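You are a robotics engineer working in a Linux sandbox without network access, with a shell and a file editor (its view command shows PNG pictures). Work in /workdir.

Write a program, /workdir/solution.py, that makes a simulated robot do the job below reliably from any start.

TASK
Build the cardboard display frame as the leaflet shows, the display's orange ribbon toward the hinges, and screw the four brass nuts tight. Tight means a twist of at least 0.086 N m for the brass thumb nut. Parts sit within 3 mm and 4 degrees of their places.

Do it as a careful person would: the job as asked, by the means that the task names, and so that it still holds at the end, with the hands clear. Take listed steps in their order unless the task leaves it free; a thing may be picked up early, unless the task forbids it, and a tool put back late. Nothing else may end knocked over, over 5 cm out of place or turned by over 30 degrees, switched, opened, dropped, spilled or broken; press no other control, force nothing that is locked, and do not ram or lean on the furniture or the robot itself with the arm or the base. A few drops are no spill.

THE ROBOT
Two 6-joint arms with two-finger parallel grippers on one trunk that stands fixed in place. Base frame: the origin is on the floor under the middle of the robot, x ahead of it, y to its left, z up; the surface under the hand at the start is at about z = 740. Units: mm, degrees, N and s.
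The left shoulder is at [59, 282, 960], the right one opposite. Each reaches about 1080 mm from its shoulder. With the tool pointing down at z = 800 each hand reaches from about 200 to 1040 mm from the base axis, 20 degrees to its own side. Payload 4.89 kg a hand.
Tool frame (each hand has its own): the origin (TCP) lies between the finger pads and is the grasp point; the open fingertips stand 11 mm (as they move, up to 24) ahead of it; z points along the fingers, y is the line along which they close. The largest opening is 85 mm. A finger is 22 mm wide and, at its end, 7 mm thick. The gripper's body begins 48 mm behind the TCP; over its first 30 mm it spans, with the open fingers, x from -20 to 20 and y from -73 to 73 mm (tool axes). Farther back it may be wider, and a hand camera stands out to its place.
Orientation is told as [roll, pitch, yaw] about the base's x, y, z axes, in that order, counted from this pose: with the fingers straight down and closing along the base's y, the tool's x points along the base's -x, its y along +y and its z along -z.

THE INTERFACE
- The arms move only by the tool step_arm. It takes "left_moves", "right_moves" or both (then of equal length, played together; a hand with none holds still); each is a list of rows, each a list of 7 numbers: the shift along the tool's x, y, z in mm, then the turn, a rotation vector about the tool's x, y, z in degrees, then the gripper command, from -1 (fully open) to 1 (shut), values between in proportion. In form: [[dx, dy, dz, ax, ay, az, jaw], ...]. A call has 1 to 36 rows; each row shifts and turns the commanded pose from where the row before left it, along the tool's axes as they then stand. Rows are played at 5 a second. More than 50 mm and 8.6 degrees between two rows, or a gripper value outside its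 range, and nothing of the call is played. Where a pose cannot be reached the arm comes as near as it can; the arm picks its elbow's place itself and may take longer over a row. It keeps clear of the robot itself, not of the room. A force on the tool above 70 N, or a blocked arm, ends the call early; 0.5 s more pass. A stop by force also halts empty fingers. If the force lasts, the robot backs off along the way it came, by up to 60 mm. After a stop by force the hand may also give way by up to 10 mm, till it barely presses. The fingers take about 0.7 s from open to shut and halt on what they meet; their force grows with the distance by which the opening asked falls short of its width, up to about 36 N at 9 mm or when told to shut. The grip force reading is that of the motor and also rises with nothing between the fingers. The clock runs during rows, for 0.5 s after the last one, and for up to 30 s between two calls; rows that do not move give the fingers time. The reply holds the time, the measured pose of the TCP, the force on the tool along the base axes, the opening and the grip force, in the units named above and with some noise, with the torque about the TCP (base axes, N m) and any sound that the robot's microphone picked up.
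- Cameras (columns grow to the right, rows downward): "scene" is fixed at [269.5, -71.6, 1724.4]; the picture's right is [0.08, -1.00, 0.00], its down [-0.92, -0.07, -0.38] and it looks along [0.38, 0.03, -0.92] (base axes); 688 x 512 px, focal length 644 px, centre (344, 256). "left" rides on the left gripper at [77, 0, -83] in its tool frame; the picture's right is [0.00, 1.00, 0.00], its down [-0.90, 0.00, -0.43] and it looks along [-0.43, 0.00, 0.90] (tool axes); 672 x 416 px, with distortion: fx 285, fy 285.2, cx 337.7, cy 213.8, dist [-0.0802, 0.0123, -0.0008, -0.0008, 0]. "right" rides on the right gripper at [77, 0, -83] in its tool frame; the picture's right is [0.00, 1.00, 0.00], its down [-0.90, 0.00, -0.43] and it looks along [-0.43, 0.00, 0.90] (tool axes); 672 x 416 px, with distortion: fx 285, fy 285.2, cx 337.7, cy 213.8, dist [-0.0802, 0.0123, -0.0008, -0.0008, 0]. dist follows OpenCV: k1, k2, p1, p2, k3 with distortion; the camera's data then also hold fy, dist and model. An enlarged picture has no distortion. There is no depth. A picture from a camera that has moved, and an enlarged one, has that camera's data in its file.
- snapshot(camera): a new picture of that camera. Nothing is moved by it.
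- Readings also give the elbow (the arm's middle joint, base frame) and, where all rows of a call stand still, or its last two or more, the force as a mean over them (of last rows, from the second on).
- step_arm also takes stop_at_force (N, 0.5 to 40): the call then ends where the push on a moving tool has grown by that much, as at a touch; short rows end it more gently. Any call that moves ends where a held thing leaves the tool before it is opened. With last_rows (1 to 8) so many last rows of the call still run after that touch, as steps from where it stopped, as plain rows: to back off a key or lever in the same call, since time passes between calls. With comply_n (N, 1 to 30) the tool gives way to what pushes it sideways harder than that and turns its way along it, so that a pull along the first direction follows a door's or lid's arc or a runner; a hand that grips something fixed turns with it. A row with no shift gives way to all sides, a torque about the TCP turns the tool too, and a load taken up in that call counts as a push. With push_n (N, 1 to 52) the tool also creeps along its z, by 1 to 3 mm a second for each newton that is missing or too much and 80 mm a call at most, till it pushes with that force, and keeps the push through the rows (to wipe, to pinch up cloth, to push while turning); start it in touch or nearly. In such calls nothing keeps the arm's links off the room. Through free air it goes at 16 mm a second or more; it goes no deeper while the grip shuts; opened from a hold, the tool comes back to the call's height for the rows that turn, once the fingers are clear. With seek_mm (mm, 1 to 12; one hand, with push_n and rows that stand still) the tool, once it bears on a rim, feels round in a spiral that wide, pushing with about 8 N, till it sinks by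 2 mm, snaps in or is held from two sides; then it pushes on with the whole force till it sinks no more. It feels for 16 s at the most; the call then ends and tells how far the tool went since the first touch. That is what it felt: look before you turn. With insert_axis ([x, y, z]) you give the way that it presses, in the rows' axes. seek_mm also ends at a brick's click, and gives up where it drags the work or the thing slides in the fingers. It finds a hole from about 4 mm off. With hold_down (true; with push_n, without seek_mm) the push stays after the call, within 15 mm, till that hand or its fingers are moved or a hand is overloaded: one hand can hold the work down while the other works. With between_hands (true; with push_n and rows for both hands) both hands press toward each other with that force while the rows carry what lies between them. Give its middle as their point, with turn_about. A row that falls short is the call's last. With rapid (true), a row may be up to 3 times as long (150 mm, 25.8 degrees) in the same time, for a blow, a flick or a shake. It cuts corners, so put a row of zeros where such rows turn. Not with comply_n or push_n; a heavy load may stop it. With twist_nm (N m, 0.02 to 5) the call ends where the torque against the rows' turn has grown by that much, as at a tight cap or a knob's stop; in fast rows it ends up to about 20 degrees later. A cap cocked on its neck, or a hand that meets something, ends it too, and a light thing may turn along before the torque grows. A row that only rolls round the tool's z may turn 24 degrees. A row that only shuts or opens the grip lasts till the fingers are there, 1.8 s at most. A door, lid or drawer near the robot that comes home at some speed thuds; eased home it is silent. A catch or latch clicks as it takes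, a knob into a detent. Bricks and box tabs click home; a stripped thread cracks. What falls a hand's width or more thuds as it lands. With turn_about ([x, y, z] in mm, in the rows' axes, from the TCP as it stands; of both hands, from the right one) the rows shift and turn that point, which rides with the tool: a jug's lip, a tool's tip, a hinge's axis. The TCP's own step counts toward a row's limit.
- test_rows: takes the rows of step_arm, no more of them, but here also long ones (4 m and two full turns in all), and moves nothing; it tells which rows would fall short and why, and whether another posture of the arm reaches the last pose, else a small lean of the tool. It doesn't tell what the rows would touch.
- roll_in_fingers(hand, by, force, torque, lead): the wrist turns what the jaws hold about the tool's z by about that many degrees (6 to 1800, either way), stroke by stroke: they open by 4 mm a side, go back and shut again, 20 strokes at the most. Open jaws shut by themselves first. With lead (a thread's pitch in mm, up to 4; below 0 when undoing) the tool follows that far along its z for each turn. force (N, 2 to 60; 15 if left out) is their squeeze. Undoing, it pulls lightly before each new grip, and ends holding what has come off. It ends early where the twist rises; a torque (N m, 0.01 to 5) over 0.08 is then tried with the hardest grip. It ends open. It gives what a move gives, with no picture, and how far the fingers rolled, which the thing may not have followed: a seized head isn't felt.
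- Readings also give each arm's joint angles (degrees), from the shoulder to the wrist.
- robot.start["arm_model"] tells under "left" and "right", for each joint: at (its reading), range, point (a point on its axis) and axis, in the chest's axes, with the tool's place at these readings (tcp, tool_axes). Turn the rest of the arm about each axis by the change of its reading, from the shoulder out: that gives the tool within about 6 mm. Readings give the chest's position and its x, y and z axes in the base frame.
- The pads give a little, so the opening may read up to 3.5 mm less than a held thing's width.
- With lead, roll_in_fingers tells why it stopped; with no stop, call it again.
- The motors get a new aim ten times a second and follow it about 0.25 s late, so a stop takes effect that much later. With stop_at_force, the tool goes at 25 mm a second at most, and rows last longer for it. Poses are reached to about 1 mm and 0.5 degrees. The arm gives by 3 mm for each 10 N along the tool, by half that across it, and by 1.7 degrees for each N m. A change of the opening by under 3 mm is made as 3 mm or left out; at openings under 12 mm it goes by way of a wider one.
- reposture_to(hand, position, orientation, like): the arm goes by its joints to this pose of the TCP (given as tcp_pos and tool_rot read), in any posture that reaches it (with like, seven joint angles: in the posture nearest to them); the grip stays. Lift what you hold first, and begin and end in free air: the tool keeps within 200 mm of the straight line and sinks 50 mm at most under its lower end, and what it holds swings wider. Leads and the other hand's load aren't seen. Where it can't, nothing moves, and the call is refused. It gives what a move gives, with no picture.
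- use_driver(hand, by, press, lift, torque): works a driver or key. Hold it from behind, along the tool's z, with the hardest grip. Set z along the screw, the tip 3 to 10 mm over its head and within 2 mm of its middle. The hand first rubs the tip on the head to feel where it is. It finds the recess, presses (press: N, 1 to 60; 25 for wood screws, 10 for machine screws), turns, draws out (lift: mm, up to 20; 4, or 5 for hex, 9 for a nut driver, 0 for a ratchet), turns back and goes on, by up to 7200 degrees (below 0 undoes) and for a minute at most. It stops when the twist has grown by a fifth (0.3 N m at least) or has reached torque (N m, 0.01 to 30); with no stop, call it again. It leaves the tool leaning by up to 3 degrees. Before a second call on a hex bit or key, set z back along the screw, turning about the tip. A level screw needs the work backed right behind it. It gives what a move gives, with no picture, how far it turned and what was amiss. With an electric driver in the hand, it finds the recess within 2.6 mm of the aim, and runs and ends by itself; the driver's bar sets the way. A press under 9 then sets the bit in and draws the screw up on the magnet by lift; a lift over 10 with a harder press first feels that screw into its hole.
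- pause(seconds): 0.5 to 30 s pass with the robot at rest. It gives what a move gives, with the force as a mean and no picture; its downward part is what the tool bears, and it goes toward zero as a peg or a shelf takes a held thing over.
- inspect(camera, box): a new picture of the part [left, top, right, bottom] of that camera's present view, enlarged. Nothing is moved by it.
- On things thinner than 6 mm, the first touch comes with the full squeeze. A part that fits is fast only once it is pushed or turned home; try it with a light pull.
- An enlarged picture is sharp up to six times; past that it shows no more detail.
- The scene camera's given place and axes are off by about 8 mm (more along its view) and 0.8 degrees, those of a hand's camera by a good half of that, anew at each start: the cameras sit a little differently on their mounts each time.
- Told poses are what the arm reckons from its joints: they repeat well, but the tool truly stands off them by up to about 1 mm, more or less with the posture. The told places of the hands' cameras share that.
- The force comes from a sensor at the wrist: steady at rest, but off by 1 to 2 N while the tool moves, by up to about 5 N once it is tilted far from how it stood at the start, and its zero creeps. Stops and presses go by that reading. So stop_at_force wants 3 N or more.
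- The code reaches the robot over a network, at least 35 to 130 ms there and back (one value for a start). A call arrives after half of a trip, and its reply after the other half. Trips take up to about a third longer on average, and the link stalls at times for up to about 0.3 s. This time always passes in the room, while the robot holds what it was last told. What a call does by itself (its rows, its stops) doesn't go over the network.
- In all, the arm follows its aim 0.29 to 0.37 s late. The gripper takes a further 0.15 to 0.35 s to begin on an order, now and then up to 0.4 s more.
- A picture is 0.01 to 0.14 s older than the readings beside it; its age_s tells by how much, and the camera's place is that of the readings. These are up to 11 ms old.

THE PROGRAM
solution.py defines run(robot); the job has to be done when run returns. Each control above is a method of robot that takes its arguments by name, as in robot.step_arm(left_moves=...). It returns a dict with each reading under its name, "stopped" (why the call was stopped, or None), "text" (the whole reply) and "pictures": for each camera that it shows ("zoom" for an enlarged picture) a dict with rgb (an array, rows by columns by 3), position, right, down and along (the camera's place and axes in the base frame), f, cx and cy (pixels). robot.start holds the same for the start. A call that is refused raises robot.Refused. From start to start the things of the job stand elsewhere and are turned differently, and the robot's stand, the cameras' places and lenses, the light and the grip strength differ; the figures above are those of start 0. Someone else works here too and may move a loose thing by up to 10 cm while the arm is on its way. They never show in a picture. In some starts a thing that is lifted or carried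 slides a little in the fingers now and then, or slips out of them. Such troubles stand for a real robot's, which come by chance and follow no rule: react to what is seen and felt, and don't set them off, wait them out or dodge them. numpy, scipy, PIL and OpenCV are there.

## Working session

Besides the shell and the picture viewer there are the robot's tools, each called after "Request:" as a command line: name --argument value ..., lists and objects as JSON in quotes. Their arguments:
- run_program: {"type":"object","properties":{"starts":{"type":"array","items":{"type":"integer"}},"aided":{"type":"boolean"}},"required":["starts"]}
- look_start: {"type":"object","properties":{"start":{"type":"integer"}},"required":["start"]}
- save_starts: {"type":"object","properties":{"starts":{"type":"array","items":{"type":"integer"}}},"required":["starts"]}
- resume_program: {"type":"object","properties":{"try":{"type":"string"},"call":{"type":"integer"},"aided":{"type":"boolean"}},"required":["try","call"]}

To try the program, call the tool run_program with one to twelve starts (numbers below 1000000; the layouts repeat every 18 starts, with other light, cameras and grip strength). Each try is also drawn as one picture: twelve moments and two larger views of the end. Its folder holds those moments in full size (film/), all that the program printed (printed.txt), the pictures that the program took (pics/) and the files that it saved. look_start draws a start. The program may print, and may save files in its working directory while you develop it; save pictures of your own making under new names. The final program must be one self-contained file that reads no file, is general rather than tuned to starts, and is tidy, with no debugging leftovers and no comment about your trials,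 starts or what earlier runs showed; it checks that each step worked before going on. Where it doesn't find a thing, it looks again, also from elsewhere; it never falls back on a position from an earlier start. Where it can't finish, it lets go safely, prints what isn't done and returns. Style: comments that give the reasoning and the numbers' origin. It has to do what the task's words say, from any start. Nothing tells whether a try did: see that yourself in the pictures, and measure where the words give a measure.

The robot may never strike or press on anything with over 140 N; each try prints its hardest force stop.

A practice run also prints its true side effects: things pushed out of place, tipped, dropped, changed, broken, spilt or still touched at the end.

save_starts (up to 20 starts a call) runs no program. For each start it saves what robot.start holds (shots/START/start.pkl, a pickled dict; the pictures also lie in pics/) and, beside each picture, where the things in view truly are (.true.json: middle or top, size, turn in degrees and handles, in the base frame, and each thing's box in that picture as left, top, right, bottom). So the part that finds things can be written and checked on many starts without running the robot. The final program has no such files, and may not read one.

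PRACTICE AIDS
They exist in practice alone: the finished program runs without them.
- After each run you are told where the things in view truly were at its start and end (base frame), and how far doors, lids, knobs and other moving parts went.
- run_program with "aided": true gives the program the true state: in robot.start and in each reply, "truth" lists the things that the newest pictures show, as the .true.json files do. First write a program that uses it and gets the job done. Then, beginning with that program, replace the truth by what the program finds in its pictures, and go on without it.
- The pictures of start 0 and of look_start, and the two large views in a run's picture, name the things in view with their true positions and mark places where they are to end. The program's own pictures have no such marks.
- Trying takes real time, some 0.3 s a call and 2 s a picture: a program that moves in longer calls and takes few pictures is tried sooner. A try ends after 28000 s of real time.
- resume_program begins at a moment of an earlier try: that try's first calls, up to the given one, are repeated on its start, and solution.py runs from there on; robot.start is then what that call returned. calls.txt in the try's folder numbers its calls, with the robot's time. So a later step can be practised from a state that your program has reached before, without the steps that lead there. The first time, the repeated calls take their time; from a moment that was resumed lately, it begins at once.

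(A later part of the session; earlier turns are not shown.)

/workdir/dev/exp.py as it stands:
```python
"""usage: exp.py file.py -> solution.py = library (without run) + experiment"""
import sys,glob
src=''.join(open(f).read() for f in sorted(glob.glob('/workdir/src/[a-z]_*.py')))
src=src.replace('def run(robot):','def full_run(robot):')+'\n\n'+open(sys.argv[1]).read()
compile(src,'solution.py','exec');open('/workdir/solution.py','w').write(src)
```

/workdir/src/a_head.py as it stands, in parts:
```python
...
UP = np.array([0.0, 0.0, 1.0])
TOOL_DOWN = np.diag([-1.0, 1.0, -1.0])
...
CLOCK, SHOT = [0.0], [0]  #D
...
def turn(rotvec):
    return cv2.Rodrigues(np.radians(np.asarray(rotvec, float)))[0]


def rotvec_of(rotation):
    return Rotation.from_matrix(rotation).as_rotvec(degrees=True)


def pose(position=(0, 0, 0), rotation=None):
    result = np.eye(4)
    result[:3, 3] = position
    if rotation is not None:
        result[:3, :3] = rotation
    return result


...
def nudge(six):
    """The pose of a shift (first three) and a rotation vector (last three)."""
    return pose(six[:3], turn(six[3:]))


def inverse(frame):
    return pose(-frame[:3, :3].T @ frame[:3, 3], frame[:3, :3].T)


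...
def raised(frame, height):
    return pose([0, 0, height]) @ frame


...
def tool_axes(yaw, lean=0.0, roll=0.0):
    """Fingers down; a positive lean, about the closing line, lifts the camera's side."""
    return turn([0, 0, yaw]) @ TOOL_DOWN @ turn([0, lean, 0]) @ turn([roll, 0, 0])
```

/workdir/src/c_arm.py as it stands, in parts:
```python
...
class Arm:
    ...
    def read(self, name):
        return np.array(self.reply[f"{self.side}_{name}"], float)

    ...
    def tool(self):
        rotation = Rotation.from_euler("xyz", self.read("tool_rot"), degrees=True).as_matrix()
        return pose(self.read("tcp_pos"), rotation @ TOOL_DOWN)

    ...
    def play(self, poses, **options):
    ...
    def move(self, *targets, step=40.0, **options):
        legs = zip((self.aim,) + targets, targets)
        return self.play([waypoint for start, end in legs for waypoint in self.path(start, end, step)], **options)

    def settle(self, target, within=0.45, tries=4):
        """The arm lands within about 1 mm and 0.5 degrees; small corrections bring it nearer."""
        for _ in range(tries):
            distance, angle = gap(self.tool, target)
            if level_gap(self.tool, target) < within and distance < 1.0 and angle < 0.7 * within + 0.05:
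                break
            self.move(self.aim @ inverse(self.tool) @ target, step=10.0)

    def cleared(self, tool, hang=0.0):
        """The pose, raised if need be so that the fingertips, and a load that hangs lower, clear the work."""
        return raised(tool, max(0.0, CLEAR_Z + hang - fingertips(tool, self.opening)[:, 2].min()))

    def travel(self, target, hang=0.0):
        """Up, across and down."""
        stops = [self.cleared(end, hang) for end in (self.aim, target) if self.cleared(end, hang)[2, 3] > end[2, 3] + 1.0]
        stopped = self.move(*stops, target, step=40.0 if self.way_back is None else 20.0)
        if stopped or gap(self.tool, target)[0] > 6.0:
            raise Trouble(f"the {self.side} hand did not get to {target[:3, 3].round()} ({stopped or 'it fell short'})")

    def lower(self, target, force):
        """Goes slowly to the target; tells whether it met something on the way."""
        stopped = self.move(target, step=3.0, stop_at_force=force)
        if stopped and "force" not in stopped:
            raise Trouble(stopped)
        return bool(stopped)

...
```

Request:
run_program --starts '[4]' --aided true

```text
start 4: the program ran to its end; ended at 104 s after 94 calls; force stops 0; side effects: none; picture: runs/017_start4/film.png
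truly, at the start (base frame, mm): oak back plate middle [628.0, -64.0, 756.0], turned -44.0 degrees; brown spacer sheet middle [426.0, -8.0, 754.0], turned -47.0 degrees; brown spacer sheet middle [837.0, -128.0, 754.0], turned -41.0 degrees; white frame sheet middle [766.0, -211.0, 754.0], turned -42.0 degrees; white frame sheet middle [509.0, 65.0, 754.0], turned -47.0 degrees; green bezel sheet middle [591.0, 138.0, 754.0], turned -48.0 degrees; display panel middle [725.0, 6.0, 747.0], turned -54.0 degrees; brass thumb nut middle [479.0, -165.0, 746.0], turned -100.0 degrees; brass thumb nut middle [394.0, -105.0, 746.0], turned -57.0 degrees; brass thumb nut middle [712.0, -272.0, 746.0], turned -60.0 degrees; brass thumb nut middle [624.0, -311.0, 746.0], turned -87.0 degrees; sheet rest middle [509.0, 65.0, 746.0], turned -48.0 degrees; frame leaflet middle [826.0, 136.0, 873.0], turned -46.0 degrees; mailer left front ear middle [833.0, -496.0, 741.0], turned to -0.0 degrees (shut 90.0, open 0.0); mailer left inner wall middle [839.0, -379.0, 741.0], turned to 0.0 degrees (shut 90.0, open 0.0); mailer left wall top middle [863.0, -403.0, 741.0], turned to 0.0 degrees (shut 90.0, open 0.0)
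truly, at the end (base frame, mm): oak back plate middle [628.0, -64.0, 756.0], turned -44.0 degrees; brown spacer sheet middle [426.0, -8.0, 754.0], turned -47.0 degrees; brown spacer sheet middle [837.0, -128.0, 754.0], turned -41.0 degrees; white frame sheet middle [766.0, -211.0, 754.0], turned -42.0 degrees; white frame sheet middle [509.0, 65.0, 754.0], turned -47.0 degrees; green bezel sheet middle [591.0, 138.0, 754.0], turned -48.0 degrees; display panel middle [725.0, 6.0, 747.0], turned -54.0 degrees; brass thumb nut middle [479.0, -165.0, 746.0], turned -100.0 degrees; brass thumb nut middle [394.0, -105.0, 746.0], turned -57.0 degrees; brass thumb nut middle [712.0, -272.0, 746.0], turned -60.0 degrees; brass thumb nut middle [624.0, -311.0, 746.0], turned -87.0 degrees; sheet rest middle [801.0, -170.0, 746.0], turned -40.0 degrees; peg strip middle [552.0, -148.0, 747.0], turned -45.0 degrees; computer box middle [902.0, -280.0, 748.0], turned -42.0 degrees; mailer left inner wall middle [839.0, -379.0, 741.0], turned to 0.0 degrees (shut 90.0, open 0.0); sheet rest middle [509.0, 65.0, 746.0], turned -48.0 degrees
truly, parts that move: mailer left front ear turns from 90 (shut) to 0 (open) degrees: -0 at the start, -0 to -0 on the way, -0 at the end; mailer left inner wall turns from 90 (shut) to 0 (open) degrees: 0 at the start, 0 to 0 on the way, 0 at the end; mailer left wall top turns from 90 (shut) to 0 (open) degrees: 0 at the start, 0 to 0 on the way, 0 at the end
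.2 ]
yaw-.1 [ 0.72 -0.84 -0.4  -0.1   0.1   0.2 ]
yaw-.1 [ 0.72 -0.84 -0.4  -0.1   0.1   0.2 ]
arrive [ 0.38 -0.17  0.1  -0.2  -0.1   0.1 ]
zero row [ 0.28 -0.15  0.3  -0.2  -0.1   0.1 ]
zero row [ 0.28 -0.15  0.3  -0.2  -0.1   0.1 ]
zero row [ 0.28 -0.15  0.3  -0.2  -0.1   0.1 ]
zero row [ 0.28 -0.15  0.3  -0.2  -0.1   0.1 ]
zero rows [ 0.28 -0.15  0.3  -0.2  -0.1   0.1 ]
zero rows [ 0.28 -0.15  0.3  -0.2  -0.1   0.1 ]
corr [ 0.28 -0.15  0.2   0.3  -0.1   0.1 ] aim [ 0.56 -0.3   0.5   0.1  -0.2   0.2 ]
corr [ 0.02  0.1  -1.1  -0.2   0.3  -0.3 ] aim [ 0.58 -0.2  -0.6  -0.1   0.1  -0.1 ]
corr [-0.57  0.2   0.1  -0.1  -0.2   0.2 ] aim [ 0.  -0.  -0.5 -0.2 -0.1  0.1]
corr [0.41 0.03 0.1  0.4  0.3  0.2 ] aim [ 0.41  0.03 -0.4   0.2   0.2   0.3 ]
corr [ 0.43  0.13  0.1  -0.1  -0.2  -0.3 ] aim [ 0.84  0.16 -0.3   0.1   0.   -0.  ]
corr [-0.59  0.1   0.1  -0.1  -0.2   0.2 ] aim [ 0.25  0.26 -0.2   0.   -0.2   0.2 ]
corr [-0.49  0.09  0.   -0.2   0.3  -0.3 ] aim [-0.24  0.35 -0.2  -0.2   0.1  -0.1 ]
corr [ 0.47 -0.79  0.    0.4  -0.2   0.2 ] aim [ 0.23 -0.45 -0.2   0.2  -0.1   0.1 ]
step3 [ 0.49 -0.7  -0.2   0.4  -0.2   0.2 ]
step3 [ 0.49 -0.7  -0.3   0.4  -0.2   0.2 ]
step3 [ 0.5 -0.6 -0.1  0.4 -0.2  0.2]
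step3 [ 0.39 -0.68 -0.1   0.4  -0.2   0.2 ]
step3 [ 0.41 -0.58  0.7   0.4  -0.2   0.2 ]
step3 [ 0.42 -0.48  0.4   0.4  -0.2   0.2 ]
step3 [ 0.5 -0.6  0.2  0.4 -0.2  0.2]
step3 [ 0.39 -0.68  0.4   0.4  -0.2   0.2 ]
step12 [ 0.42 -0.48  0.5   0.4  -0.2   0.2 ]
step12 [ 0.13 -0.43  0.3   0.4  -0.2   0.2 ]
step12 [-0.01 -0.61  0.2   0.4  -0.2   0.2 ]
step12 [ 0.19 -0.64  0.6   0.4  -0.2   0.2 ]
step12 [ 0.13 -0.43  0.    0.4  -0.2   0.2 ]
step12 [ 0.05 -0.31  0.4   0.4  -0.2   0.2 ]
x+.2 [ 0.06 -0.21  0.4   0.4  -0.2   0.2 ]
x+.2 [ 1.15 -0.41  0.3   0.4  -0.2   0.2 ]
x+.2 [ 1.05 -0.39  0.3   0.4  -0.2   0.2 ]
x+.2 [ 1.03 -0.49  0.3   0.4  -0.2   0.2 ]
x+.2 [ 1.03 -0.49  0.3   0.4  -0.2   0.2 ]
x+.2 [ 1.03 -0.49  0.3   0.4  -0.2   0.2 ]
yaw+.1 [ 1.03 -0.49  0.3   0.4  -0.2   0.2 ]
yaw+.1 [ 1.05 -0.39  0.3   0.4  -0.2   0.2 ]
yaw+.1 [ 1.03 -0.49  0.3   0.4  -0.2   0.2 ]
yaw+.1 [ 2.18 -0.28  0.5   0.4  -0.2   0.7 ]
yaw+.1 [ 2.18 -0.28  0.4   0.4  -0.2   0.7 ]
yaw+.1 [ 2.18 -0.28  0.4   0.4  -0.2   0.7 ]
yaw-.1 [ 2.18 -0.28  0.4   0.4  -0.2   0.7 ]
yaw-.1 [ 2.18 -0.28  0.4   0.4  -0.2   0.7 ]
yaw-.1 [ 2.18 -0.28  0.4   0.4  -0.2   0.7 ]
yaw-.1 [ 2.18 -0.28  0.4   0.4  -0.2   0.2 ]
yaw-.1 [ 2.18 -0.28  0.4   0.4  -0.2   0.2 ]
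yaw-.1 [ 2.18 -0.28  0.4   0.4  -0.2   0.2 ]
```

```bash
cd /workdir; head -48 runs/017_start4/printed.txt; cat > dev/x1.py <<'EOF'
def run(robot):
    rng=np.random.default_rng(1)
    for side in ('right','left'):
        arm=Arm(robot,side)
        def show(tag):
            a=arm.aim; e=Rotation.from_matrix(a[:3,:3]@TOOL_DOWN).as_euler('xyz',degrees=True)
            print(side,tag,'aim',a[:3,3].round(2),e.round(2),'got',arm.read('tcp_pos'),arm.read('tool_rot'),arm.read('joint angles'))
        show('start')
        for P,yaw in (([624,-70*-arm.outward,800],-44),([700,200*arm.outward,800],80)):
            T=pose(P,tool_axes(yaw))
            arm.travel(T); show('arrive')
            for i in range(14):
                arm.play([pose([0.25,0.17,-0.1])@arm.aim@nudge([0,0,0,0.05,0.07,0.12])]*3); show('creep')
            for i in range(8):
                arm.play([pose([-0.25,-0.17,0.1])@arm.aim@nudge([0,0,0,-0.05,-0.07,-0.12])]*3); show('back ')
        arm.travel(arm.rest)
EOF
python dev/exp.py dev/x1.py
```

```text
arrive [-0.15  0.28  0.4  -0.1   0.1  -0.3 ]
zero row [-0.43  0.13  0.4  -0.1   0.1  -0.3 ]
zero row [-0.43  0.13  0.4  -0.1   0.1  -0.3 ]
zero row [-0.43  0.13  0.4  -0.1   0.1  -0.3 ]
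zero row [-0.43  0.13  0.4  -0.1   0.1  -0.3 ]
zero rows [-0.43  0.13  0.4  -0.1   0.1  -0.3 ]
zero rows [-0.43  0.13  0.4  -0.1   0.1  -0.3 ]
corr [-0.43  0.13  0.3  -0.1   0.1   0.2 ] aim [-0.85  0.27  0.7  -0.2   0.2  -0.1 ]
corr [ 0.5 -0.2 -0.8  0.3 -0.2  0.2] aim [-0.36  0.06 -0.1   0.1   0.    0.1 ]
corr [ 0.22 -0.35  0.5  -0.1   0.1  -0.3 ] aim [-0.14 -0.29  0.4  -0.    0.1  -0.2 ]
corr [ 0.07 -0.07 -0.5  -0.1   0.1   0.2 ] aim [-0.07 -0.36 -0.1  -0.1   0.2   0.  ]
corr [ 0.07 -0.21  0.6  -0.1   0.1   0.2 ] aim [ 0.01 -0.57  0.5  -0.2   0.3   0.2 ]
corr [-1.07  0.48 -0.6   0.3  -0.2  -0.3 ] aim [-1.06 -0.1  -0.1   0.1   0.1  -0.1 ]
corr [ 1.4   0.59  0.7  -0.1   0.1   0.2 ] aim [ 0.34  0.49  0.6  -0.    0.2   0.1 ]
corr [-0.27 -0.85 -0.3  -0.1   0.1   0.2 ] aim [ 0.07 -0.37  0.3  -0.1   0.3   0.3 ]
step3 [-0.63 -0.36 -0.5  -0.1   0.1   0.2 ]
step3 [-0.84 -0.58 -0.1  -0.1   0.1   0.2 ]
step3 [-0.77 -0.51 -0.3  -0.1   0.1   0.2 ]
step3 [-0.7  -0.58 -0.5  -0.1   0.1   0.2 ]
step3 [-0.77 -0.51 -0.3  -0.1  -0.    0.2 ]
step3 [-0.84 -0.44 -0.3  -0.1   0.1   0.2 ]
step3 [-0.7  -0.44 -0.2  -0.1  -0.    0.2 ]
step3 [-0.48 -0.64 -0.3  -0.1   0.1   0.2 ]
step12 [-0.63 -0.65  0.1  -0.1   0.1   0.2 ]
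step12 [-0.34 -0.5  -0.6  -0.1  -0.    0.2 ]
step12 [-0.41 -0.57 -0.7  -0.1   0.1   0.2 ]
step12 [-0.2  -0.64 -0.4  -0.1  -0.    0.2 ]
step12 [-0.28 -0.43 -0.6  -0.1   0.1   0.2 ]
step12 [-0.35 -0.22 -0.4  -0.1  -0.    0.2 ]
x+.2 [-0.35 -0.22 -0.2  -0.1   0.1   0.2 ]
x+.2 [-0.35 -0.22 -0.2  -0.1   0.1   0.2 ]
x+.2 [-0.35 -0.22 -0.2  -0.1   0.1   0.2 ]
x+.2 [-0.35 -0.22 -0.2  -0.1   0.1   0.2 ]
x+.2 [-0.35 -0.22 -0.2  -0.1   0.1   0.2 ]
x+.2 [ 0.72 -0.84 -0.4  -0.1  -0.    0.2 ]
yaw+.1 [ 0.72 -0.84 -0.4  -0.1   0.1   0.2 ]
yaw+.1 [ 0.72 -0.84 -0.4  -0.1   0.1   0.2 ]
yaw+.1 [ 0.72 -0.84 -0.4  -0.1   0.1   0.2 ]
yaw+.1 [ 0.72 -0.84 -0.4  -0.1   0.1   0.2 ]
yaw+.1 [ 0.72 -0.84 -0.4  -0.1   0.1   0.2 ]
yaw+.1 [ 0.72 -0.84 -0.4  -0.1   0.1   0.2 ]
yaw-.1 [ 0.72 -0.84 -0.4  -0.1   0.1   0.2 ]
yaw-.1 [ 0.72 -0.84 -0.4  -0.1   0.1   0.2 ]
yaw-.1 [ 0.72 -0.84 -0.4  -0.1   0.1   0.2 ]
yaw-.1 [ 0.72 -0.84 -0.4  -0.1   0.1   0.2 ]
yaw-.1 [ 0.72 -0.84 -0.4  -0.1   0.1   0.2 ]
yaw-.1 [ 0.72 -0.84 -0.4  -0.1   0.1   0.2 ]
arrive [ 0.38 -0.17  0.1  -0.2  -0.1   0.1 ]
```

Request:
run_program --starts '[4]' --aided true

```text
start 4: the program ran to its end; ended at 133 s after 94 calls; force stops 0; side effects: none; picture: runs/018_start4/film.png
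truly, at the start (base frame, mm): oak back plate middle [628.0, -64.0, 756.0], turned -44.0 degrees; brown spacer sheet middle [426.0, -8.0, 754.0], turned -47.0 degrees; brown spacer sheet middle [837.0, -128.0, 754.0], turned -41.0 degrees; white frame sheet middle [766.0, -211.0, 754.0], turned -42.0 degrees; white frame sheet middle [509.0, 65.0, 754.0], turned -47.0 degrees; green bezel sheet middle [591.0, 138.0, 754.0], turned -48.0 degrees; display panel middle [725.0, 6.0, 747.0], turned -54.0 degrees; brass thumb nut middle [479.0, -165.0, 746.0], turned -100.0 degrees; brass thumb nut middle [394.0, -105.0, 746.0], turned -57.0 degrees; brass thumb nut middle [712.0, -272.0, 746.0], turned -60.0 degrees; brass thumb nut middle [624.0, -311.0, 746.0], turned -87.0 degrees; sheet rest middle [509.0, 65.0, 746.0], turned -48.0 degrees; frame leaflet middle [826.0, 136.0, 873.0], turned -46.0 degrees; mailer left front ear middle [833.0, -496.0, 741.0], turned to -0.0 degrees (shut 90.0, open 0.0); mailer left inner wall middle [839.0, -379.0, 741.0], turned to 0.0 degrees (shut 90.0, open 0.0); mailer left wall top middle [863.0, -403.0, 741.0], turned to 0.0 degrees (shut 90.0, open 0.0)
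truly, at the end (base frame, mm): oak back plate middle [628.0, -64.0, 756.0], turned -44.0 degrees; brown spacer sheet middle [426.0, -8.0, 754.0], turned -47.0 degrees; brown spacer sheet middle [837.0, -128.0, 754.0], turned -41.0 degrees; white frame sheet middle [766.0, -211.0, 754.0], turned -42.0 degrees; white frame sheet middle [509.0, 65.0, 754.0], turned -47.0 degrees; green bezel sheet middle [591.0, 138.0, 754.0], turned -48.0 degrees; display panel middle [725.0, 6.0, 747.0], turned -54.0 degrees; brass thumb nut middle [479.0, -165.0, 746.0], turned -100.0 degrees; brass thumb nut middle [394.0, -105.0, 746.0], turned -57.0 degrees; brass thumb nut middle [712.0, -272.0, 746.0], turned -60.0 degrees; brass thumb nut middle [624.0, -311.0, 746.0], turned -87.0 degrees; door middle [440.0, 793.0, 999.0], turned to 0.0 degrees (shut 0.0, open 100.0); peg strip middle [552.0, -148.0, 747.0], turned -45.0 degrees
truly, parts that move: mailer left front ear turns from 90 (shut) to 0 (open) degrees: -0 at the start, -0 to -0 on the way, -0 at the end; mailer left inner wall turns from 90 (shut) to 0 (open) degrees: 0 at the start, 0 to 0 on the way, 0 at the end; mailer left wall top turns from 90 (shut) to 0 (open) degrees: 0 at the start, 0 to 0 on the way, 0 at the end; door turns from 0 (shut) to 100 (open) degrees: 0 at the start, 0 to 0 on the way, 0 at the end
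 199.  801. ] [-0.4  0.4 79.1] [  7.5  38.1   0.   92.1 130.5  89.6  86.6]
left creep aim [701.5  198.72 801.2 ] [-0.51  0.72 78.98] got [701.2 199.  800.6] [-0.4  0.4 79.1] [  7.5  38.2   0.   91.9 130.5  89.6  86.5]
left creep aim [701.75 198.89 801.1 ] [-0.56  0.78 78.86] got [701.2 199.  800.6] [-0.4  0.4 79.1] [  7.5  38.2   0.   91.9 130.4  89.6  86.5]
left creep aim [702.   199.06 801.  ] [-0.61  0.85 78.74] got [701.3 199.2 800.4] [-0.6  0.5 78.8] [  7.4  38.1   0.   92.  130.7  89.5  86.3]
left creep aim [702.25 199.23 800.9 ] [-0.66  0.92 78.62] got [701.3 199.2 800.4] [-0.6  0.5 78.9] [  7.4  38.1   0.   92.  130.7  89.5  86.3]
left creep aim [702.5 199.4 800.8] [-0.71  0.99 78.49] got [701.3 199.5 800.3] [-0.8  0.6 78.6] [  7.3  38.1   0.   92.2 131.   89.4  86. ]
left creep aim [702.75 199.57 800.7 ] [-0.77  1.06 78.37] got [701.7 199.4 800.2] [-0.8  0.5 78.6] [  7.3  38.2   0.   92.1 131.   89.4  85.9]
left creep aim [703.   199.74 800.6 ] [-0.82  1.13 78.25] got [701.6 199.8 800.2] [-0.9  1.1 78.4] [  7.1  38.1   0.   92.3 131.2  88.8  85.5]
left creep aim [703.25 199.91 800.5 ] [-0.87  1.2  78.13] got [702.1 199.7 800.1] [-0.9  1.1 78.3] [  7.1  38.1   0.   92.2 131.2  88.8  85.5]
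left creep aim [703.5  200.08 800.4 ] [-0.92  1.26 78.01] got [702.1 199.8 800.1] [-0.9  1.1 78.3] [  7.1  38.1   0.   92.2 131.2  88.8  85.5]
left back  aim [703.25 199.91 800.5 ] [-0.87  1.2  78.13] got [702.1 199.8 800.1] [-0.9  1.1 78.4] [  7.1  38.1   0.   92.2 131.2  88.8  85.5]
left back  aim [703.   199.74 800.6 ] [-0.82  1.13 78.25] got [702.1 199.8 800.1] [-0.9  1.1 78.4] [  7.1  38.1   0.   92.2 131.2  88.8  85.5]
left back  aim [702.75 199.57 800.7 ] [-0.77  1.06 78.37] got [702.1 199.9 800.1] [-0.9  1.1 78.4] [  7.1  38.1   0.   92.2 131.2  88.8  85.5]
left back  aim [702.5 199.4 800.8] [-0.71  0.99 78.49] got [701.9 199.5 800.3] [-0.7  0.6 78.8] [  7.3  38.2   0.   92.  130.8  89.3  86.1]
left back  aim [702.25 199.23 800.9 ] [-0.66  0.92 78.62] got [702.  199.5 800.2] [-0.7  0.6 78.8] [  7.3  38.2   0.   92.  130.8  89.4  86.1]
left back  aim [702.   199.06 801.  ] [-0.61  0.85 78.74] got [701.2 199.9 800.6] [-0.7  0.6 78.8] [  7.3  38.1   0.   92.1 130.9  89.4  86.1]
left back  aim [701.75 198.89 801.1 ] [-0.56  0.78 78.86] got [701.2 200.  800.6] [-0.7  0.6 78.8] [  7.3  38.1   0.   92.2 130.9  89.4  86.1]
left back  aim [701.5  198.72 801.2 ] [-0.51  0.72 78.98] got [701.2 199.7 800.8] [-0.4  0.6 79.3] [  7.4  38.2   0.   91.9 130.4  89.4  86.6]
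```

```bash
cd /workdir; cut -c1-170 runs/018_start4/printed.txt | head -72
```

```text
right start aim [ 626.8 -446.1 1028.9] [0. 0. 0.] got [ 626.8 -446.1 1028.9] [0. 0. 0.] [-16.3  10.1   0.   95.8 105.9  90.  -16.3]
right arrive aim [624. -70. 800.] [  0.   0. -44.] got [624.3 -69.8 799.3] [ -0.1   0.  -44.2] [ 20.2  37.    0.   94.1 131.   90.   64.4]
right creep aim [624.25 -69.83 799.9 ] [ -0.05   0.07 -44.12] got [624.3 -70.  799.4] [ -0.1   0.  -44.2] [ 20.2  37.    0.   94.2 131.1  90.   64.4]
right creep aim [624.5  -69.66 799.8 ] [ -0.1    0.14 -44.24] got [624.3 -70.  799.4] [ -0.1   0.  -44.2] [ 20.2  37.    0.   94.2 131.1  90.   64.4]
right creep aim [624.75 -69.49 799.7 ] [ -0.15   0.21 -44.36] got [624.3 -70.  799.4] [ -0.1   0.  -44.2] [ 20.2  37.    0.   94.2 131.1  90.   64.4]
right creep aim [625.   -69.32 799.6 ] [ -0.2    0.28 -44.48] got [625.6 -69.4 799.4] [ -0.1   0.  -44.2] [ 20.2  37.1   0.   93.9 131.   90.   64.4]
right creep aim [625.25 -69.15 799.5 ] [ -0.25   0.35 -44.6 ] got [625.7 -69.4 799.4] [ -0.3   0.5 -44.7] [ 20.1  37.2   0.   93.6 130.3  89.7  64.8]
right creep aim [625.5  -68.98 799.4 ] [ -0.3    0.42 -44.72] got [625.7 -69.4 799.4] [ -0.3   0.5 -44.7] [ 20.1  37.2   0.   93.6 130.3  89.7  64.8]
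right creep aim [625.75 -68.81 799.3 ] [ -0.35   0.49 -44.84] got [625.7 -69.4 799.4] [ -0.3   0.5 -44.7] [ 20.1  37.2   0.   93.6 130.3  89.7  64.8]
right creep aim [626.   -68.64 799.2 ] [ -0.4    0.56 -44.96] got [626.7 -68.7 799. ] [ -0.3   0.5 -44.7] [ 20.1  37.4   0.   93.4 130.2  89.7  64.8]
right creep aim [626.25 -68.47 799.1 ] [ -0.46   0.63 -45.08] got [626.7 -68.7 799. ] [ -0.3   0.5 -45.2] [ 20.1  37.4   0.   93.4 130.2  89.7  65.3]
right creep aim [626.5 -68.3 799. ] [ -0.51   0.69 -45.2 ] got [626.7 -68.7 799. ] [ -0.3   0.5 -45.2] [ 20.1  37.4   0.   93.4 130.2  89.7  65.3]
right creep aim [626.75 -68.13 798.9 ] [ -0.56   0.76 -45.32] got [626.8 -68.6 798. ] [ -0.6   0.9 -45.2] [ 20.   37.6   0.   93.1 129.7  89.4  65.2]
right creep aim [627.   -67.96 798.8 ] [ -0.61   0.83 -45.44] got [627.7 -67.9 798.1] [ -0.6   0.9 -45.2] [ 20.   37.7   0.   92.8 129.6  89.4  65.2]
right creep aim [627.25 -67.79 798.7 ] [ -0.66   0.9  -45.57] got [627.7 -68.  798. ] [ -0.6   0.9 -45.7] [ 20.   37.7   0.   92.8 129.6  89.4  65.7]
right creep aim [627.5  -67.62 798.6 ] [ -0.71   0.97 -45.69] got [627.7 -67.9 798.1] [ -0.6   0.9 -45.7] [ 20.   37.7   0.   92.8 129.6  89.4  65.7]
right back  aim [627.25 -67.79 798.7 ] [ -0.66   0.9  -45.57] got [627.7 -68.  798. ] [ -0.6   0.9 -45.7] [ 20.   37.7   0.   92.8 129.6  89.4  65.7]
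right back  aim [627.   -67.96 798.8 ] [ -0.61   0.83 -45.44] got [627.7 -68.  798. ] [ -0.6   0.9 -45.7] [ 20.   37.7   0.   92.8 129.6  89.4  65.7]
right back  aim [626.75 -68.13 798.9 ] [ -0.56   0.76 -45.32] got [627.7 -68.6 798.9] [ -0.6   0.9 -45.2] [ 20.   37.5   0.   92.9 129.6  89.4  65.1]
right back  aim [626.5 -68.3 799. ] [ -0.51   0.69 -45.2 ] got [627.7 -68.6 798.8] [ -0.6   0.9 -45.2] [ 20.   37.6   0.   92.9 129.6  89.4  65.1]
right back  aim [626.25 -68.47 799.1 ] [ -0.46   0.63 -45.08] got [626.3 -68.2 799. ] [ -0.3   0.5 -45.2] [ 20.1  37.4   0.   93.4 130.3  89.7  65.3]
right back  aim [626.   -68.64 799.2 ] [ -0.4    0.56 -44.96] got [626.3 -68.2 798.9] [ -0.3   0.5 -45.2] [ 20.1  37.4   0.   93.4 130.2  89.7  65.3]
right back  aim [625.75 -68.81 799.3 ] [ -0.35   0.49 -44.84] got [626.2 -69.2 799.2] [ -0.3   0.5 -44.7] [ 20.   37.3   0.   93.5 130.3  89.7  64.7]
right back  aim [625.5  -68.98 799.4 ] [ -0.3    0.42 -44.72] got [626.2 -69.2 799.1] [ -0.3   0.5 -44.7] [ 20.   37.3   0.   93.5 130.3  89.7  64.7]
right arrive aim [ 700. -200.  800.] [ 0.  0. 80.] got [ 700.8 -200.2  799.5] [ 0.2 -0.2 80. ] [  7.5  38.3   0.   91.6 129.8  89.8 -72.6]
right creep aim [ 700.25 -199.83  799.9 ] [-0.05  0.07 79.88] got [ 700.6 -200.3  799.7] [ 0.2 -0.1 80. ] [  7.4  38.3   0.   91.6 129.8  89.8 -72.5]
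right creep aim [ 700.5  -199.66  799.8 ] [-0.1   0.14 79.76] got [ 700.6 -200.3  799.6] [ 0.2 -0.1 80. ] [  7.4  38.3   0.   91.6 129.8  89.8 -72.5]
right creep aim [ 700.75 -199.49  799.7 ] [-0.15  0.21 79.64] got [ 700.8 -199.4  798.8] [-0.2  0.4 79.5] [  7.7  38.4   0.   91.5 130.   90.4 -71.8]
right creep aim [ 701.   -199.32  799.6 ] [-0.2   0.28 79.52] got [ 700.9 -199.4  798.9] [-0.2  0.4 79.5] [  7.7  38.4   0.   91.6 130.1  90.4 -71.8]
right creep aim [ 701.25 -199.15  799.5 ] [-0.25  0.35 79.4 ] got [ 700.9 -199.4  798.9] [-0.2  0.4 79.5] [  7.7  38.4   0.   91.6 130.1  90.4 -71.8]
right creep aim [ 701.5  -198.98  799.4 ] [-0.3   0.42 79.28] got [ 701.9 -199.5  799. ] [-0.2  0.4 79. ] [  7.7  38.5   0.   91.4 130.   90.4 -71.3]
right creep aim [ 701.75 -198.81  799.3 ] [-0.35  0.49 79.16] got [ 701.9 -199.5  799. ] [-0.2  0.4 79. ] [  7.7  38.5   0.   91.4 130.   90.4 -71.3]
right creep aim [ 702.   -198.64  799.2 ] [-0.4   0.56 79.04] got [ 701.9 -199.5  799. ] [-0.2  0.4 79. ] [  7.7  38.5   0.   91.4 130.   90.4 -71.3]
right creep aim [ 702.25 -198.47  799.1 ] [-0.46  0.63 78.92] got [ 702.8 -198.9  799.1] [-0.2  0.4 79. ] [  7.8  38.6   0.   91.2 129.9  90.4 -71.2]
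right creep aim [ 702.5 -198.3  799. ] [-0.51  0.69 78.8 ] got [ 703.  -198.6  798.4] [-0.6  0.8 78.6] [  8.   38.7   0.   91.3 130.3  90.9 -70.7]
right creep aim [ 702.75 -198.13  798.9 ] [-0.56  0.76 78.68] got [ 703.  -198.6  798.4] [-0.6  0.8 78.6] [  8.   38.7   0.   91.3 130.3  90.9 -70.7]
right creep aim [ 703.   -197.96  798.8 ] [-0.61  0.83 78.56] got [ 703.  -198.6  798.4] [-0.6  0.8 78.6] [  8.   38.7   0.   91.3 130.3  90.9 -70.7]
right creep aim [ 703.25 -197.79  798.7 ] [-0.66  0.9  78.43] got [ 703.  -198.6  798.4] [-0.6  0.8 78.6] [  8.   38.7   0.   91.3 130.3  90.9 -70.7]
right creep aim [ 703.5  -197.62  798.6 ] [-0.71  0.97 78.31] got [ 703.4 -197.8  798.3] [-0.6  0.8 78.1] [  8.   38.8   0.   91.1 130.2  90.9 -70.1]
right back  aim [ 703.25 -197.79  798.7 ] [-0.66  0.9  78.43] got [ 703.4 -197.8  798.3] [-0.6  0.8 78.1] [  8.   38.8   0.   91.1 130.2  90.9 -70.1]
right back  aim [ 703.   -197.96  798.8 ] [-0.61  0.83 78.56] got [ 703.  -198.7  798.4] [-0.6  0.8 78.6] [  8.   38.7   0.   91.3 130.3  90.9 -70.7]
right back  aim [ 702.75 -198.13  798.9 ] [-0.56  0.76 78.68] got [ 703.  -198.7  798.3] [-0.6  0.8 78.6] [  8.   38.7   0.   91.3 130.3  90.9 -70.7]
right back  aim [ 702.5 -198.3  799. ] [-0.51  0.69 78.8 ] got [ 703.  -198.7  798.3] [-0.6  0.8 78.6] [  8.   38.7   0.   91.3 130.3  90.9 -70.7]
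right back  aim [ 702.25 -198.47  799.1 ] [-0.46  0.63 78.92] got [ 703.  -198.6  798.3] [-0.6  0.8 78.6] [  8.   38.7   0.   91.3 130.3  90.9 -70.7]
right back  aim [ 702.   -198.64  799.2 ] [-0.4   0.56 79.04] got [ 702.1 -198.4  798.4] [-0.6  0.8 78.6] [  8.   38.6   0.   91.4 130.3  90.9 -70.6]
right back  aim [ 701.75 -198.81  799.3 ] [-0.35  0.49 79.16] got [ 701.6 -199.4  798.6] [-0.6  0.8 79.1] [  7.9  38.5   0.   91.6 130.4  90.9 -71.2]
right back  aim [ 701.5  -198.98  799.4 ] [-0.3   0.42 79.28] got [ 701.6 -199.5  798.6] [-0.2  0.4 79.1] [  7.7  38.5   0.   91.5 130.1  90.4 -71.4]
left start aim [539.4 152.7 979. ] [0. 0. 0.] got [539.4 152.7 979. ] [0. 0. 0.] [ 15.    9.9   0.  103.7 113.7  90.   15. ]
left arrive aim [624.  70. 800.] [  0.   0. -44.] got [623.2  69.7 800.1] [  0.   -0.1 -44.2] [ 20.2  36.8   0.   94.5 131.3  90.  -24. ]
left creep aim [624.25  70.17 799.9 ] [ -0.05   0.07 -44.12] got [623.4  69.7 800.2] [  0.1  -0.2 -44.1] [ 20.2  36.7   0.   94.5 131.4  90.  -23.9]
left creep aim [624.5   70.34 799.8 ] [ -0.1    0.14 -44.24] got [624.2  70.4 799.9] [ -0.2   0.3 -44.1] [ 20.1  37.    0.   94.  130.7  89.9 -24. ]
left creep aim [624.75  70.51 799.7 ] [ -0.15   0.21 -44.36] got [624.2  70.3 800. ] [ -0.2   0.3 -44.1] [ 20.1  36.9   0.   94.  130.7  89.9 -24. ]
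left creep aim [625.    70.68 799.6 ] [ -0.2    0.28 -44.48] got [624.2  70.3 800. ] [ -0.2   0.3 -44.6] [ 20.1  36.9   0.   94.  130.7  89.9 -24.5]
left creep aim [625.25  70.85 799.5 ] [ -0.25   0.35 -44.6 ] got [625.2  70.  800. ] [ -0.2   0.3 -44.6] [ 20.1  37.    0.   93.8 130.6  89.9 -24.5]
left creep aim [625.5   71.02 799.4 ] [ -0.3    0.42 -44.72] got [625.6  70.9 800.1] [ -0.2   0.3 -44.6] [ 20.   37.    0.   93.9 130.6  89.9 -24.6]
left creep aim [625.75  71.19 799.3 ] [ -0.35   0.49 -44.84] got [625.5  70.8 799. ] [ -0.2   0.3 -44.6] [ 20.   37.1   0.   93.9 130.7  89.9 -24.6]
left creep aim [626.    71.36 799.2 ] [ -0.4    0.56 -44.96] got [625.6  70.8 799. ] [ -0.4   0.7 -45.1] [ 20.   37.3   0.   93.5 129.9  89.9 -25.1]
left creep aim [626.25  71.53 799.1 ] [ -0.46   0.63 -45.08] got [625.6  70.8 799. ] [ -0.4   0.7 -45.1] [ 20.   37.3   0.   93.5 129.9  89.9 -25.1]
left creep aim [626.5  71.7 799. ] [ -0.51   0.69 -45.2 ] got [626.7  71.4 799.3] [ -0.4   0.7 -45.1] [ 20.   37.3   0.   93.4 129.8  89.9 -25.2]
left creep aim [626.75  71.87 798.9 ] [ -0.56   0.76 -45.32] got [626.7  71.4 799.3] [ -0.4   0.7 -45.1] [ 19.9  37.3   0.   93.4 129.8  89.9 -25.2]
left creep aim [627.    72.04 798.8 ] [ -0.61   0.83 -45.44] got [626.7  71.4 799.3] [ -0.4   0.7 -45.1] [ 19.9  37.3   0.   93.4 129.8  89.9 -25.2]
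left creep aim [627.25  72.21 798.7 ] [ -0.66   0.9  -45.57] got [626.7  71.4 799.3] [ -0.4   0.7 -45.6] [ 20.   37.3   0.   93.4 129.8  89.9 -25.7]
left creep aim [627.5   72.38 798.6 ] [ -0.71   0.97 -45.69] got [627.9  72.2 799.2] [ -0.7   1.1 -45.6] [ 19.8  37.5   0.   92.8 129.   89.9 -25.8]
left back  aim [627.25  72.21 798.7 ] [ -0.66   0.9  -45.57] got [627.9  72.2 799.2] [ -0.7   1.1 -45.6] [ 19.8  37.5   0.   92.8 129.   89.9 -25.8]
left back  aim [627.    72.04 798.8 ] [ -0.61   0.83 -45.44] got [626.6  71.3 799. ] [ -0.7   1.1 -45.6] [ 19.9  37.4   0.   92.9 129.1  89.9 -25.7]
left back  aim [626.75  71.87 798.9 ] [ -0.56   0.76 -45.32] got [626.4  71.4 799.1] [ -0.4   0.7 -45.1] [ 20.   37.3   0.   93.4 129.8  89.9 -25.2]
left back  aim [626.5  71.7 799. ] [ -0.51   0.69 -45.2 ] got [626.5  71.4 799. ] [ -0.4   0.7 -45.1] [ 19.9  37.3   0.   93.4 129.8  89.9 -25.2]
left back  aim [626.25  71.53 799.1 ] [ -0.46   0.63 -45.08] got [626.5  71.4 799. ] [ -0.4   0.7 -45.1] [ 19.9  37.3   0.   93.4 129.8  89.9 -25.2]
left back  aim [626.    71.36 799.2 ] [ -0.4    0.56 -44.96] got [626.5  71.4 799. ] [ -0.4   0.7 -45.1] [ 19.9  37.3   0.   93.4 129.8  89.9 -25.2]
left back  aim [625.75  71.19 799.3 ] [ -0.35   0.49 -44.84] got [625.2  70.7 799.4] [ -0.4   0.7 -45.1] [ 20.   37.2   0.   93.5 129.9  89.9 -25.1]
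left back  aim [625.5   71.02 799.4 ] [ -0.3    0.42 -44.72] got [625.4  70.6 799.7] [ -0.2   0.3 -44.6] [ 20.1  37.1   0.   93.9 130.6  89.9 -24.6]
left arrive aim [700.  197.7 801.8] [-0.2  0.3 79.7] got [700.  197.7 801.8] [-0.2  0.3 79.7] [  7.6  38.1   0.   91.8 130.   89.7  87.3]
```

```bash
cd /workdir; python - <<'EOF'
p='src/c_arm.py'; s=open(p).read()
a=s.index('    def settle(self'); b=s.index('    def cleared(')
s=s[:a]+'''    def settle(self, target):
        """Goes to the target with all the precision there is. The arm moves in whole mm along the
        tool's axes; backing off 20 mm at a slight slant and returning straight makes up the rest."""
        self.move(target, step=10.0)
        for _ in range(3):
            error = (inverse(self.tool) @ target)[:3, 3]
            if np.hypot(error[0], error[1]) < 0.25:
                break
            x, y, _ = error - np.rint(error)
            slant = pose(rotation=turn(np.rint(2 * np.degrees([y, -x, 0.0]) / 20.0) / 2))
            steps = [pose(self.tool[:3, 3], target[:3, :3]) @ pose(np.rint(error)), slant, pose(-20.0 * UP),
                     inverse(slant), pose(14.0 * UP), pose(3.0 * UP), pose(3.0 * UP), pose()]
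            self.play(list(itertools.accumulate(steps, np.matmul)))

'''+s[b:]
open(p,'w').write(s)
EOF
cat > dev/x1.py <<'EOF'
def run(robot):
    rng=np.random.default_rng(1)
    arms=[Arm(robot,s) for s in ('right','left')]
    for arm in arms: arm.travel(arm.rest)
    for arm in arms:
        def err(T):
            d=inverse(T)@arm.tool; return np.r_[d[:3,3],rotvec_of(d[:3,:3])].round(2)
        E=[]
        for i in range(12):
            T=pose([rng.uniform(450,650),rng.uniform(-200,-60),840],tool_axes(rng.uniform(-120,120)))
            arm.travel(raised(T,10)); arm.move(T,step=10.); a=err(T); t=CLOCK[0]
            arm.settle(T); b=err(T); t=CLOCK[0]-t
            arm.lower(raised(arm.aim,-6),6.); c=err(raised(T,-6))
            arm.lower(raised(arm.aim,-14),6.); d=err(raised(T,-20))
            print(arm.side,a,b[:3],c[:3],d,'%.1f'%t); E.append([a[:2],b[:2],c[:2],d[:2]])
        print('rms',np.sqrt((np.array(E)**2).mean((0,2))).round(2))
        arm.travel(arm.rest)
EOF
python dev/exp.py dev/x1.py
```

```text
(no output)
```

Request:
run_program --starts '[4]' --aided true

```text
start 4: the program ran to its end; ended at 291 s after 169 calls; force stops 0; side effects: none; picture: runs/019_start4/film.png
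truly, at the start (base frame, mm): oak back plate middle [628.0, -64.0, 756.0], turned -44.0 degrees; brown spacer sheet middle [426.0, -8.0, 754.0], turned -47.0 degrees; brown spacer sheet middle [837.0, -128.0, 754.0], turned -41.0 degrees; white frame sheet middle [766.0, -211.0, 754.0], turned -42.0 degrees; white frame sheet middle [509.0, 65.0, 754.0], turned -47.0 degrees; green bezel sheet middle [591.0, 138.0, 754.0], turned -48.0 degrees; display panel middle [725.0, 6.0, 747.0], turned -54.0 degrees; brass thumb nut middle [479.0, -165.0, 746.0], turned -100.0 degrees; brass thumb nut middle [394.0, -105.0, 746.0], turned -57.0 degrees; brass thumb nut middle [712.0, -272.0, 746.0], turned -60.0 degrees; brass thumb nut middle [624.0, -311.0, 746.0], turned -87.0 degrees; sheet rest middle [509.0, 65.0, 746.0], turned -48.0 degrees; frame leaflet middle [826.0, 136.0, 873.0], turned -46.0 degrees; mailer left front ear middle [833.0, -496.0, 741.0], turned to -0.0 degrees (shut 90.0, open 0.0); mailer left inner wall middle [839.0, -379.0, 741.0], turned to 0.0 degrees (shut 90.0, open 0.0); mailer left wall top middle [863.0, -403.0, 741.0], turned to 0.0 degrees (shut 90.0, open 0.0)
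truly, at the end (base frame, mm): oak back plate middle [628.0, -64.0, 756.0], turned -44.0 degrees; brown spacer sheet middle [426.0, -8.0, 754.0], turned -47.0 degrees; brown spacer sheet middle [837.0, -128.0, 754.0], turned -41.0 degrees; white frame sheet middle [766.0, -211.0, 754.0], turned -42.0 degrees; white frame sheet middle [509.0, 65.0, 754.0], turned -47.0 degrees; green bezel sheet middle [591.0, 138.0, 754.0], turned -48.0 degrees; display panel middle [725.0, 6.0, 747.0], turned -54.0 degrees; brass thumb nut middle [479.0, -165.0, 746.0], turned -100.0 degrees; brass thumb nut middle [394.0, -105.0, 746.0], turned -57.0 degrees; brass thumb nut middle [712.0, -272.0, 746.0], turned -60.0 degrees; brass thumb nut middle [624.0, -311.0, 746.0], turned -87.0 degrees; door middle [440.0, 793.0, 999.0], turned to 0.0 degrees (shut 0.0, open 100.0); peg strip middle [552.0, -148.0, 747.0], turned -45.0 degrees
truly, parts that move: mailer left front ear turns from 90 (shut) to 0 (open) degrees: -0 at the start, -0 to -0 on the way, -0 at the end; mailer left inner wall turns from 90 (shut) to 0 (open) degrees: 0 at the start, 0 to 0 on the way, 0 at the end; mailer left wall top turns from 90 (shut) to 0 (open) degrees: 0 at the start, 0 to 0 on the way, 0 at the end; door turns from 0 (shut) to 100 (open) degrees: 0 at the start, 0 to 0 on the way, 0 at the end
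  0.1   0.    0.07] [-0.39 -0.29 -0.2 ] [-0.46 -0.35 -0.1 ] [-0.45  0.07 -0.1   0.1  -0.1   0.07] 7.7
right [-0.39 -0.66  0.5   0.   -0.1   0.15] [-0.21  0.02 -0.5 ] [-0.62  0.08 -0.2 ] [-0.2  -0.2   0.5   0.   -0.2   0.15] 5.4
right [ 0.33 -0.08  0.1  -0.1  -0.2   0.09] [-0.11 -0.64  0.3 ] [-0.25 -0.68  0.5 ] [-0.33 -0.63  0.3   0.1  -0.1   0.09] 7.7
right [ 0.79  0.02  0.7   0.1  -0.   -0.12] [-0.02 -0.14  0.  ] [-0.02 -0.14  0.2 ] [ 0.43 -0.37  0.   -0.   -0.1  -0.12] 3.2
right [ 0.34 -0.01  1.1   0.3  -0.1  -0.11] [ 0.04 -0.06  0.1 ] [ 0.04 -0.06  0.5 ] [-0.06 -0.08  0.   -0.   -0.2  -0.11] 7.7
right [ 0.32  0.    0.7   0.   -0.2   0.08] [0.28 0.09 0.6 ] [ 0.3  -0.22  0.7 ] [ 0.34 -0.31  0.6   0.   -0.3   0.18] 7.8
right [ 0.23 -0.58  0.7  -0.1   0.1  -0.06] [ 0.12 -0.19  1.  ] [0.47 0.01 1.2 ] [ 0.21 -0.14  0.8  -0.1   0.   -0.16] 7.7
right [ 0.23 -0.02  1.1  -0.2  -0.1   0.25] [0.11 0.06 1.4 ] [ 0.16 -0.24  1.5 ] [-0.03 -0.27  1.5   0.   -0.1   0.35] 3.2
rms [0.37 0.27 0.34 0.36]
left [-0.13 -0.89  0.   -0.1  -0.    0.24] [ 0.2  -0.14  0.9 ] [ 0.08 -0.22  0.8 ] [ 0.13 -0.53  0.5   0.1  -0.1   0.24] 7.8
left [-0.1   0.18  0.4  -0.    0.1   0.13] [-0.11  0.08  0.3 ] [0.   0.17 0.7 ] [0.09 0.06 0.5  0.1  0.2  0.13] 1.0
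left [ 0.25 -0.45  0.7  -0.2   0.   -0.23] [0.22 0.06 0.8 ] [0.42 0.03 1.  ] [ 0.25  0.25  0.7  -0.   -0.2  -0.23] 7.7
left [ 0.23 -0.25  0.4   0.2   0.    0.03] [-0.03 -0.1  -0.2 ] [0.07 0.07 0.  ] [-0.06  0.26  0.3   0.2   0.    0.03] 3.2
left [-0.12 -0.04  0.2  -0.2  -0.1   0.09] [-0.05  0.03  0.2 ] [-0.05 -0.11  0.2 ] [ 0.1   0.31  0.4  -0.2  -0.1   0.09] 0.8
left [ 0.22  0.27  0.5  -0.2  -0.1  -0.03] [-0.06  0.04  1.3 ] [-0.09 -0.05  1.5 ] [-0.03 -0.18  0.9   0.1  -0.   -0.03] 7.7
left [-0.19 -0.12  0.7  -0.1  -0.    0.15] [-0.09 -0.13  0.6 ] [ 0.01 -0.04  1.  ] [ 0.01 -0.14  1.1  -0.    0.1   0.15] 0.9
left [ 0.13 -0.23  0.6   0.1   0.2   0.26] [ 0.14 -0.13  0.5 ] [ 0.05 -0.02  0.8 ] [-0.08 -0.31  0.9   0.1   0.2   0.26] 0.9
left [ 0.08  0.43  0.5  -0.1  -0.2  -0.13] [0.11 0.21 0.8 ] [0.19 0.27 0.6 ] [ 0.14 -0.01  1.   -0.1   0.3  -0.13] 7.7
left [ 0.53 -0.33  1.5   0.    0.    0.25] [ 0.05 -0.19  1.5 ] [ 0.15 -0.49  1.3 ] [ 0.19 -0.21  1.6   0.1  -0.1   0.25] 5.4
left [-0.08  0.07  0.8  -0.1  -0.2   0.11] [-0.2  0.   0.7] [-0.   -0.37  0.7 ] [ 0.11  0.01  1.   -0.1  -0.2   0.11] 0.8
left [ 0.33 -0.1   1.   -0.2  -0.    0.23] [ 0.01 -0.28  0.  ] [ 0.03 -0.08  0.7 ] [ 0.01 -0.37  0.5   0.1  -0.1   0.23] 7.7
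rms [0.3  0.13 0.18 0.21]
```

```bash
cd /workdir; cut -c1-170 runs/019_start4/printed.txt | head -14
```

```text
right [ 0.04 -0.06 -0.4   0.2   0.1  -0.2 ] [ 0.04 -0.06 -0.5 ] [-0.06 -0.07 -0.4 ] [-0.28  0.21 -0.2   0.2  -0.   -0.2 ] 0.9
right [-0.31 -0.7  -0.4   0.1   0.2   0.3 ] [-0.53 -0.41  0.3 ] [-0.56 -0.19  0.1 ] [-0.53 -0.41 -0.1   0.2  -0.1   0.2 ] 7.7
right [-0.43 -0.18  0.4   0.1  -0.1   0.1 ] [-0.12 -0.22 -0.3 ] [-0.33 -0.16 -0.3 ] [-0.08 -0.41  0.1  -0.2   0.1   0.1 ] 5.5
right [-0.12 -0.42  0.1   0.1   0.1  -0.15] [-0.42 -0.46  0.2 ] [-0.5  -0.58 -0.7 ] [-0.47 -0.78  0.    0.3  -0.   -0.15] 7.7
right [-0.46 -0.35  0.2   0.1   0.    0.07] [-0.39 -0.29 -0.2 ] [-0.46 -0.35 -0.1 ] [-0.45  0.07 -0.1   0.1  -0.1   0.07] 7.7
right [-0.39 -0.66  0.5   0.   -0.1   0.15] [-0.21  0.02 -0.5 ] [-0.62  0.08 -0.2 ] [-0.2  -0.2   0.5   0.   -0.2   0.15] 5.4
right [ 0.33 -0.08  0.1  -0.1  -0.2   0.09] [-0.11 -0.64  0.3 ] [-0.25 -0.68  0.5 ] [-0.33 -0.63  0.3   0.1  -0.1   0.09] 7.7
right [ 0.79  0.02  0.7   0.1  -0.   -0.12] [-0.02 -0.14  0.  ] [-0.02 -0.14  0.2 ] [ 0.43 -0.37  0.   -0.   -0.1  -0.12] 3.2
right [ 0.34 -0.01  1.1   0.3  -0.1  -0.11] [ 0.04 -0.06  0.1 ] [ 0.04 -0.06  0.5 ] [-0.06 -0.08  0.   -0.   -0.2  -0.11] 7.7
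right [ 0.32  0.    0.7   0.   -0.2   0.08] [0.28 0.09 0.6 ] [ 0.3  -0.22  0.7 ] [ 0.34 -0.31  0.6   0.   -0.3   0.18] 7.8
right [ 0.23 -0.58  0.7  -0.1   0.1  -0.06] [ 0.12 -0.19  1.  ] [0.47 0.01 1.2 ] [ 0.21 -0.14  0.8  -0.1   0.   -0.16] 7.7
right [ 0.23 -0.02  1.1  -0.2  -0.1   0.25] [0.11 0.06 1.4 ] [ 0.16 -0.24  1.5 ] [-0.03 -0.27  1.5   0.   -0.1   0.35] 3.2
rms [0.37 0.27 0.34 0.36]
left [-0.13 -0.89  0.   -0.1  -0.    0.24] [ 0.2  -0.14  0.9 ] [ 0.08 -0.22  0.8 ] [ 0.13 -0.53  0.5   0.1  -0.1   0.24] 7.8
```

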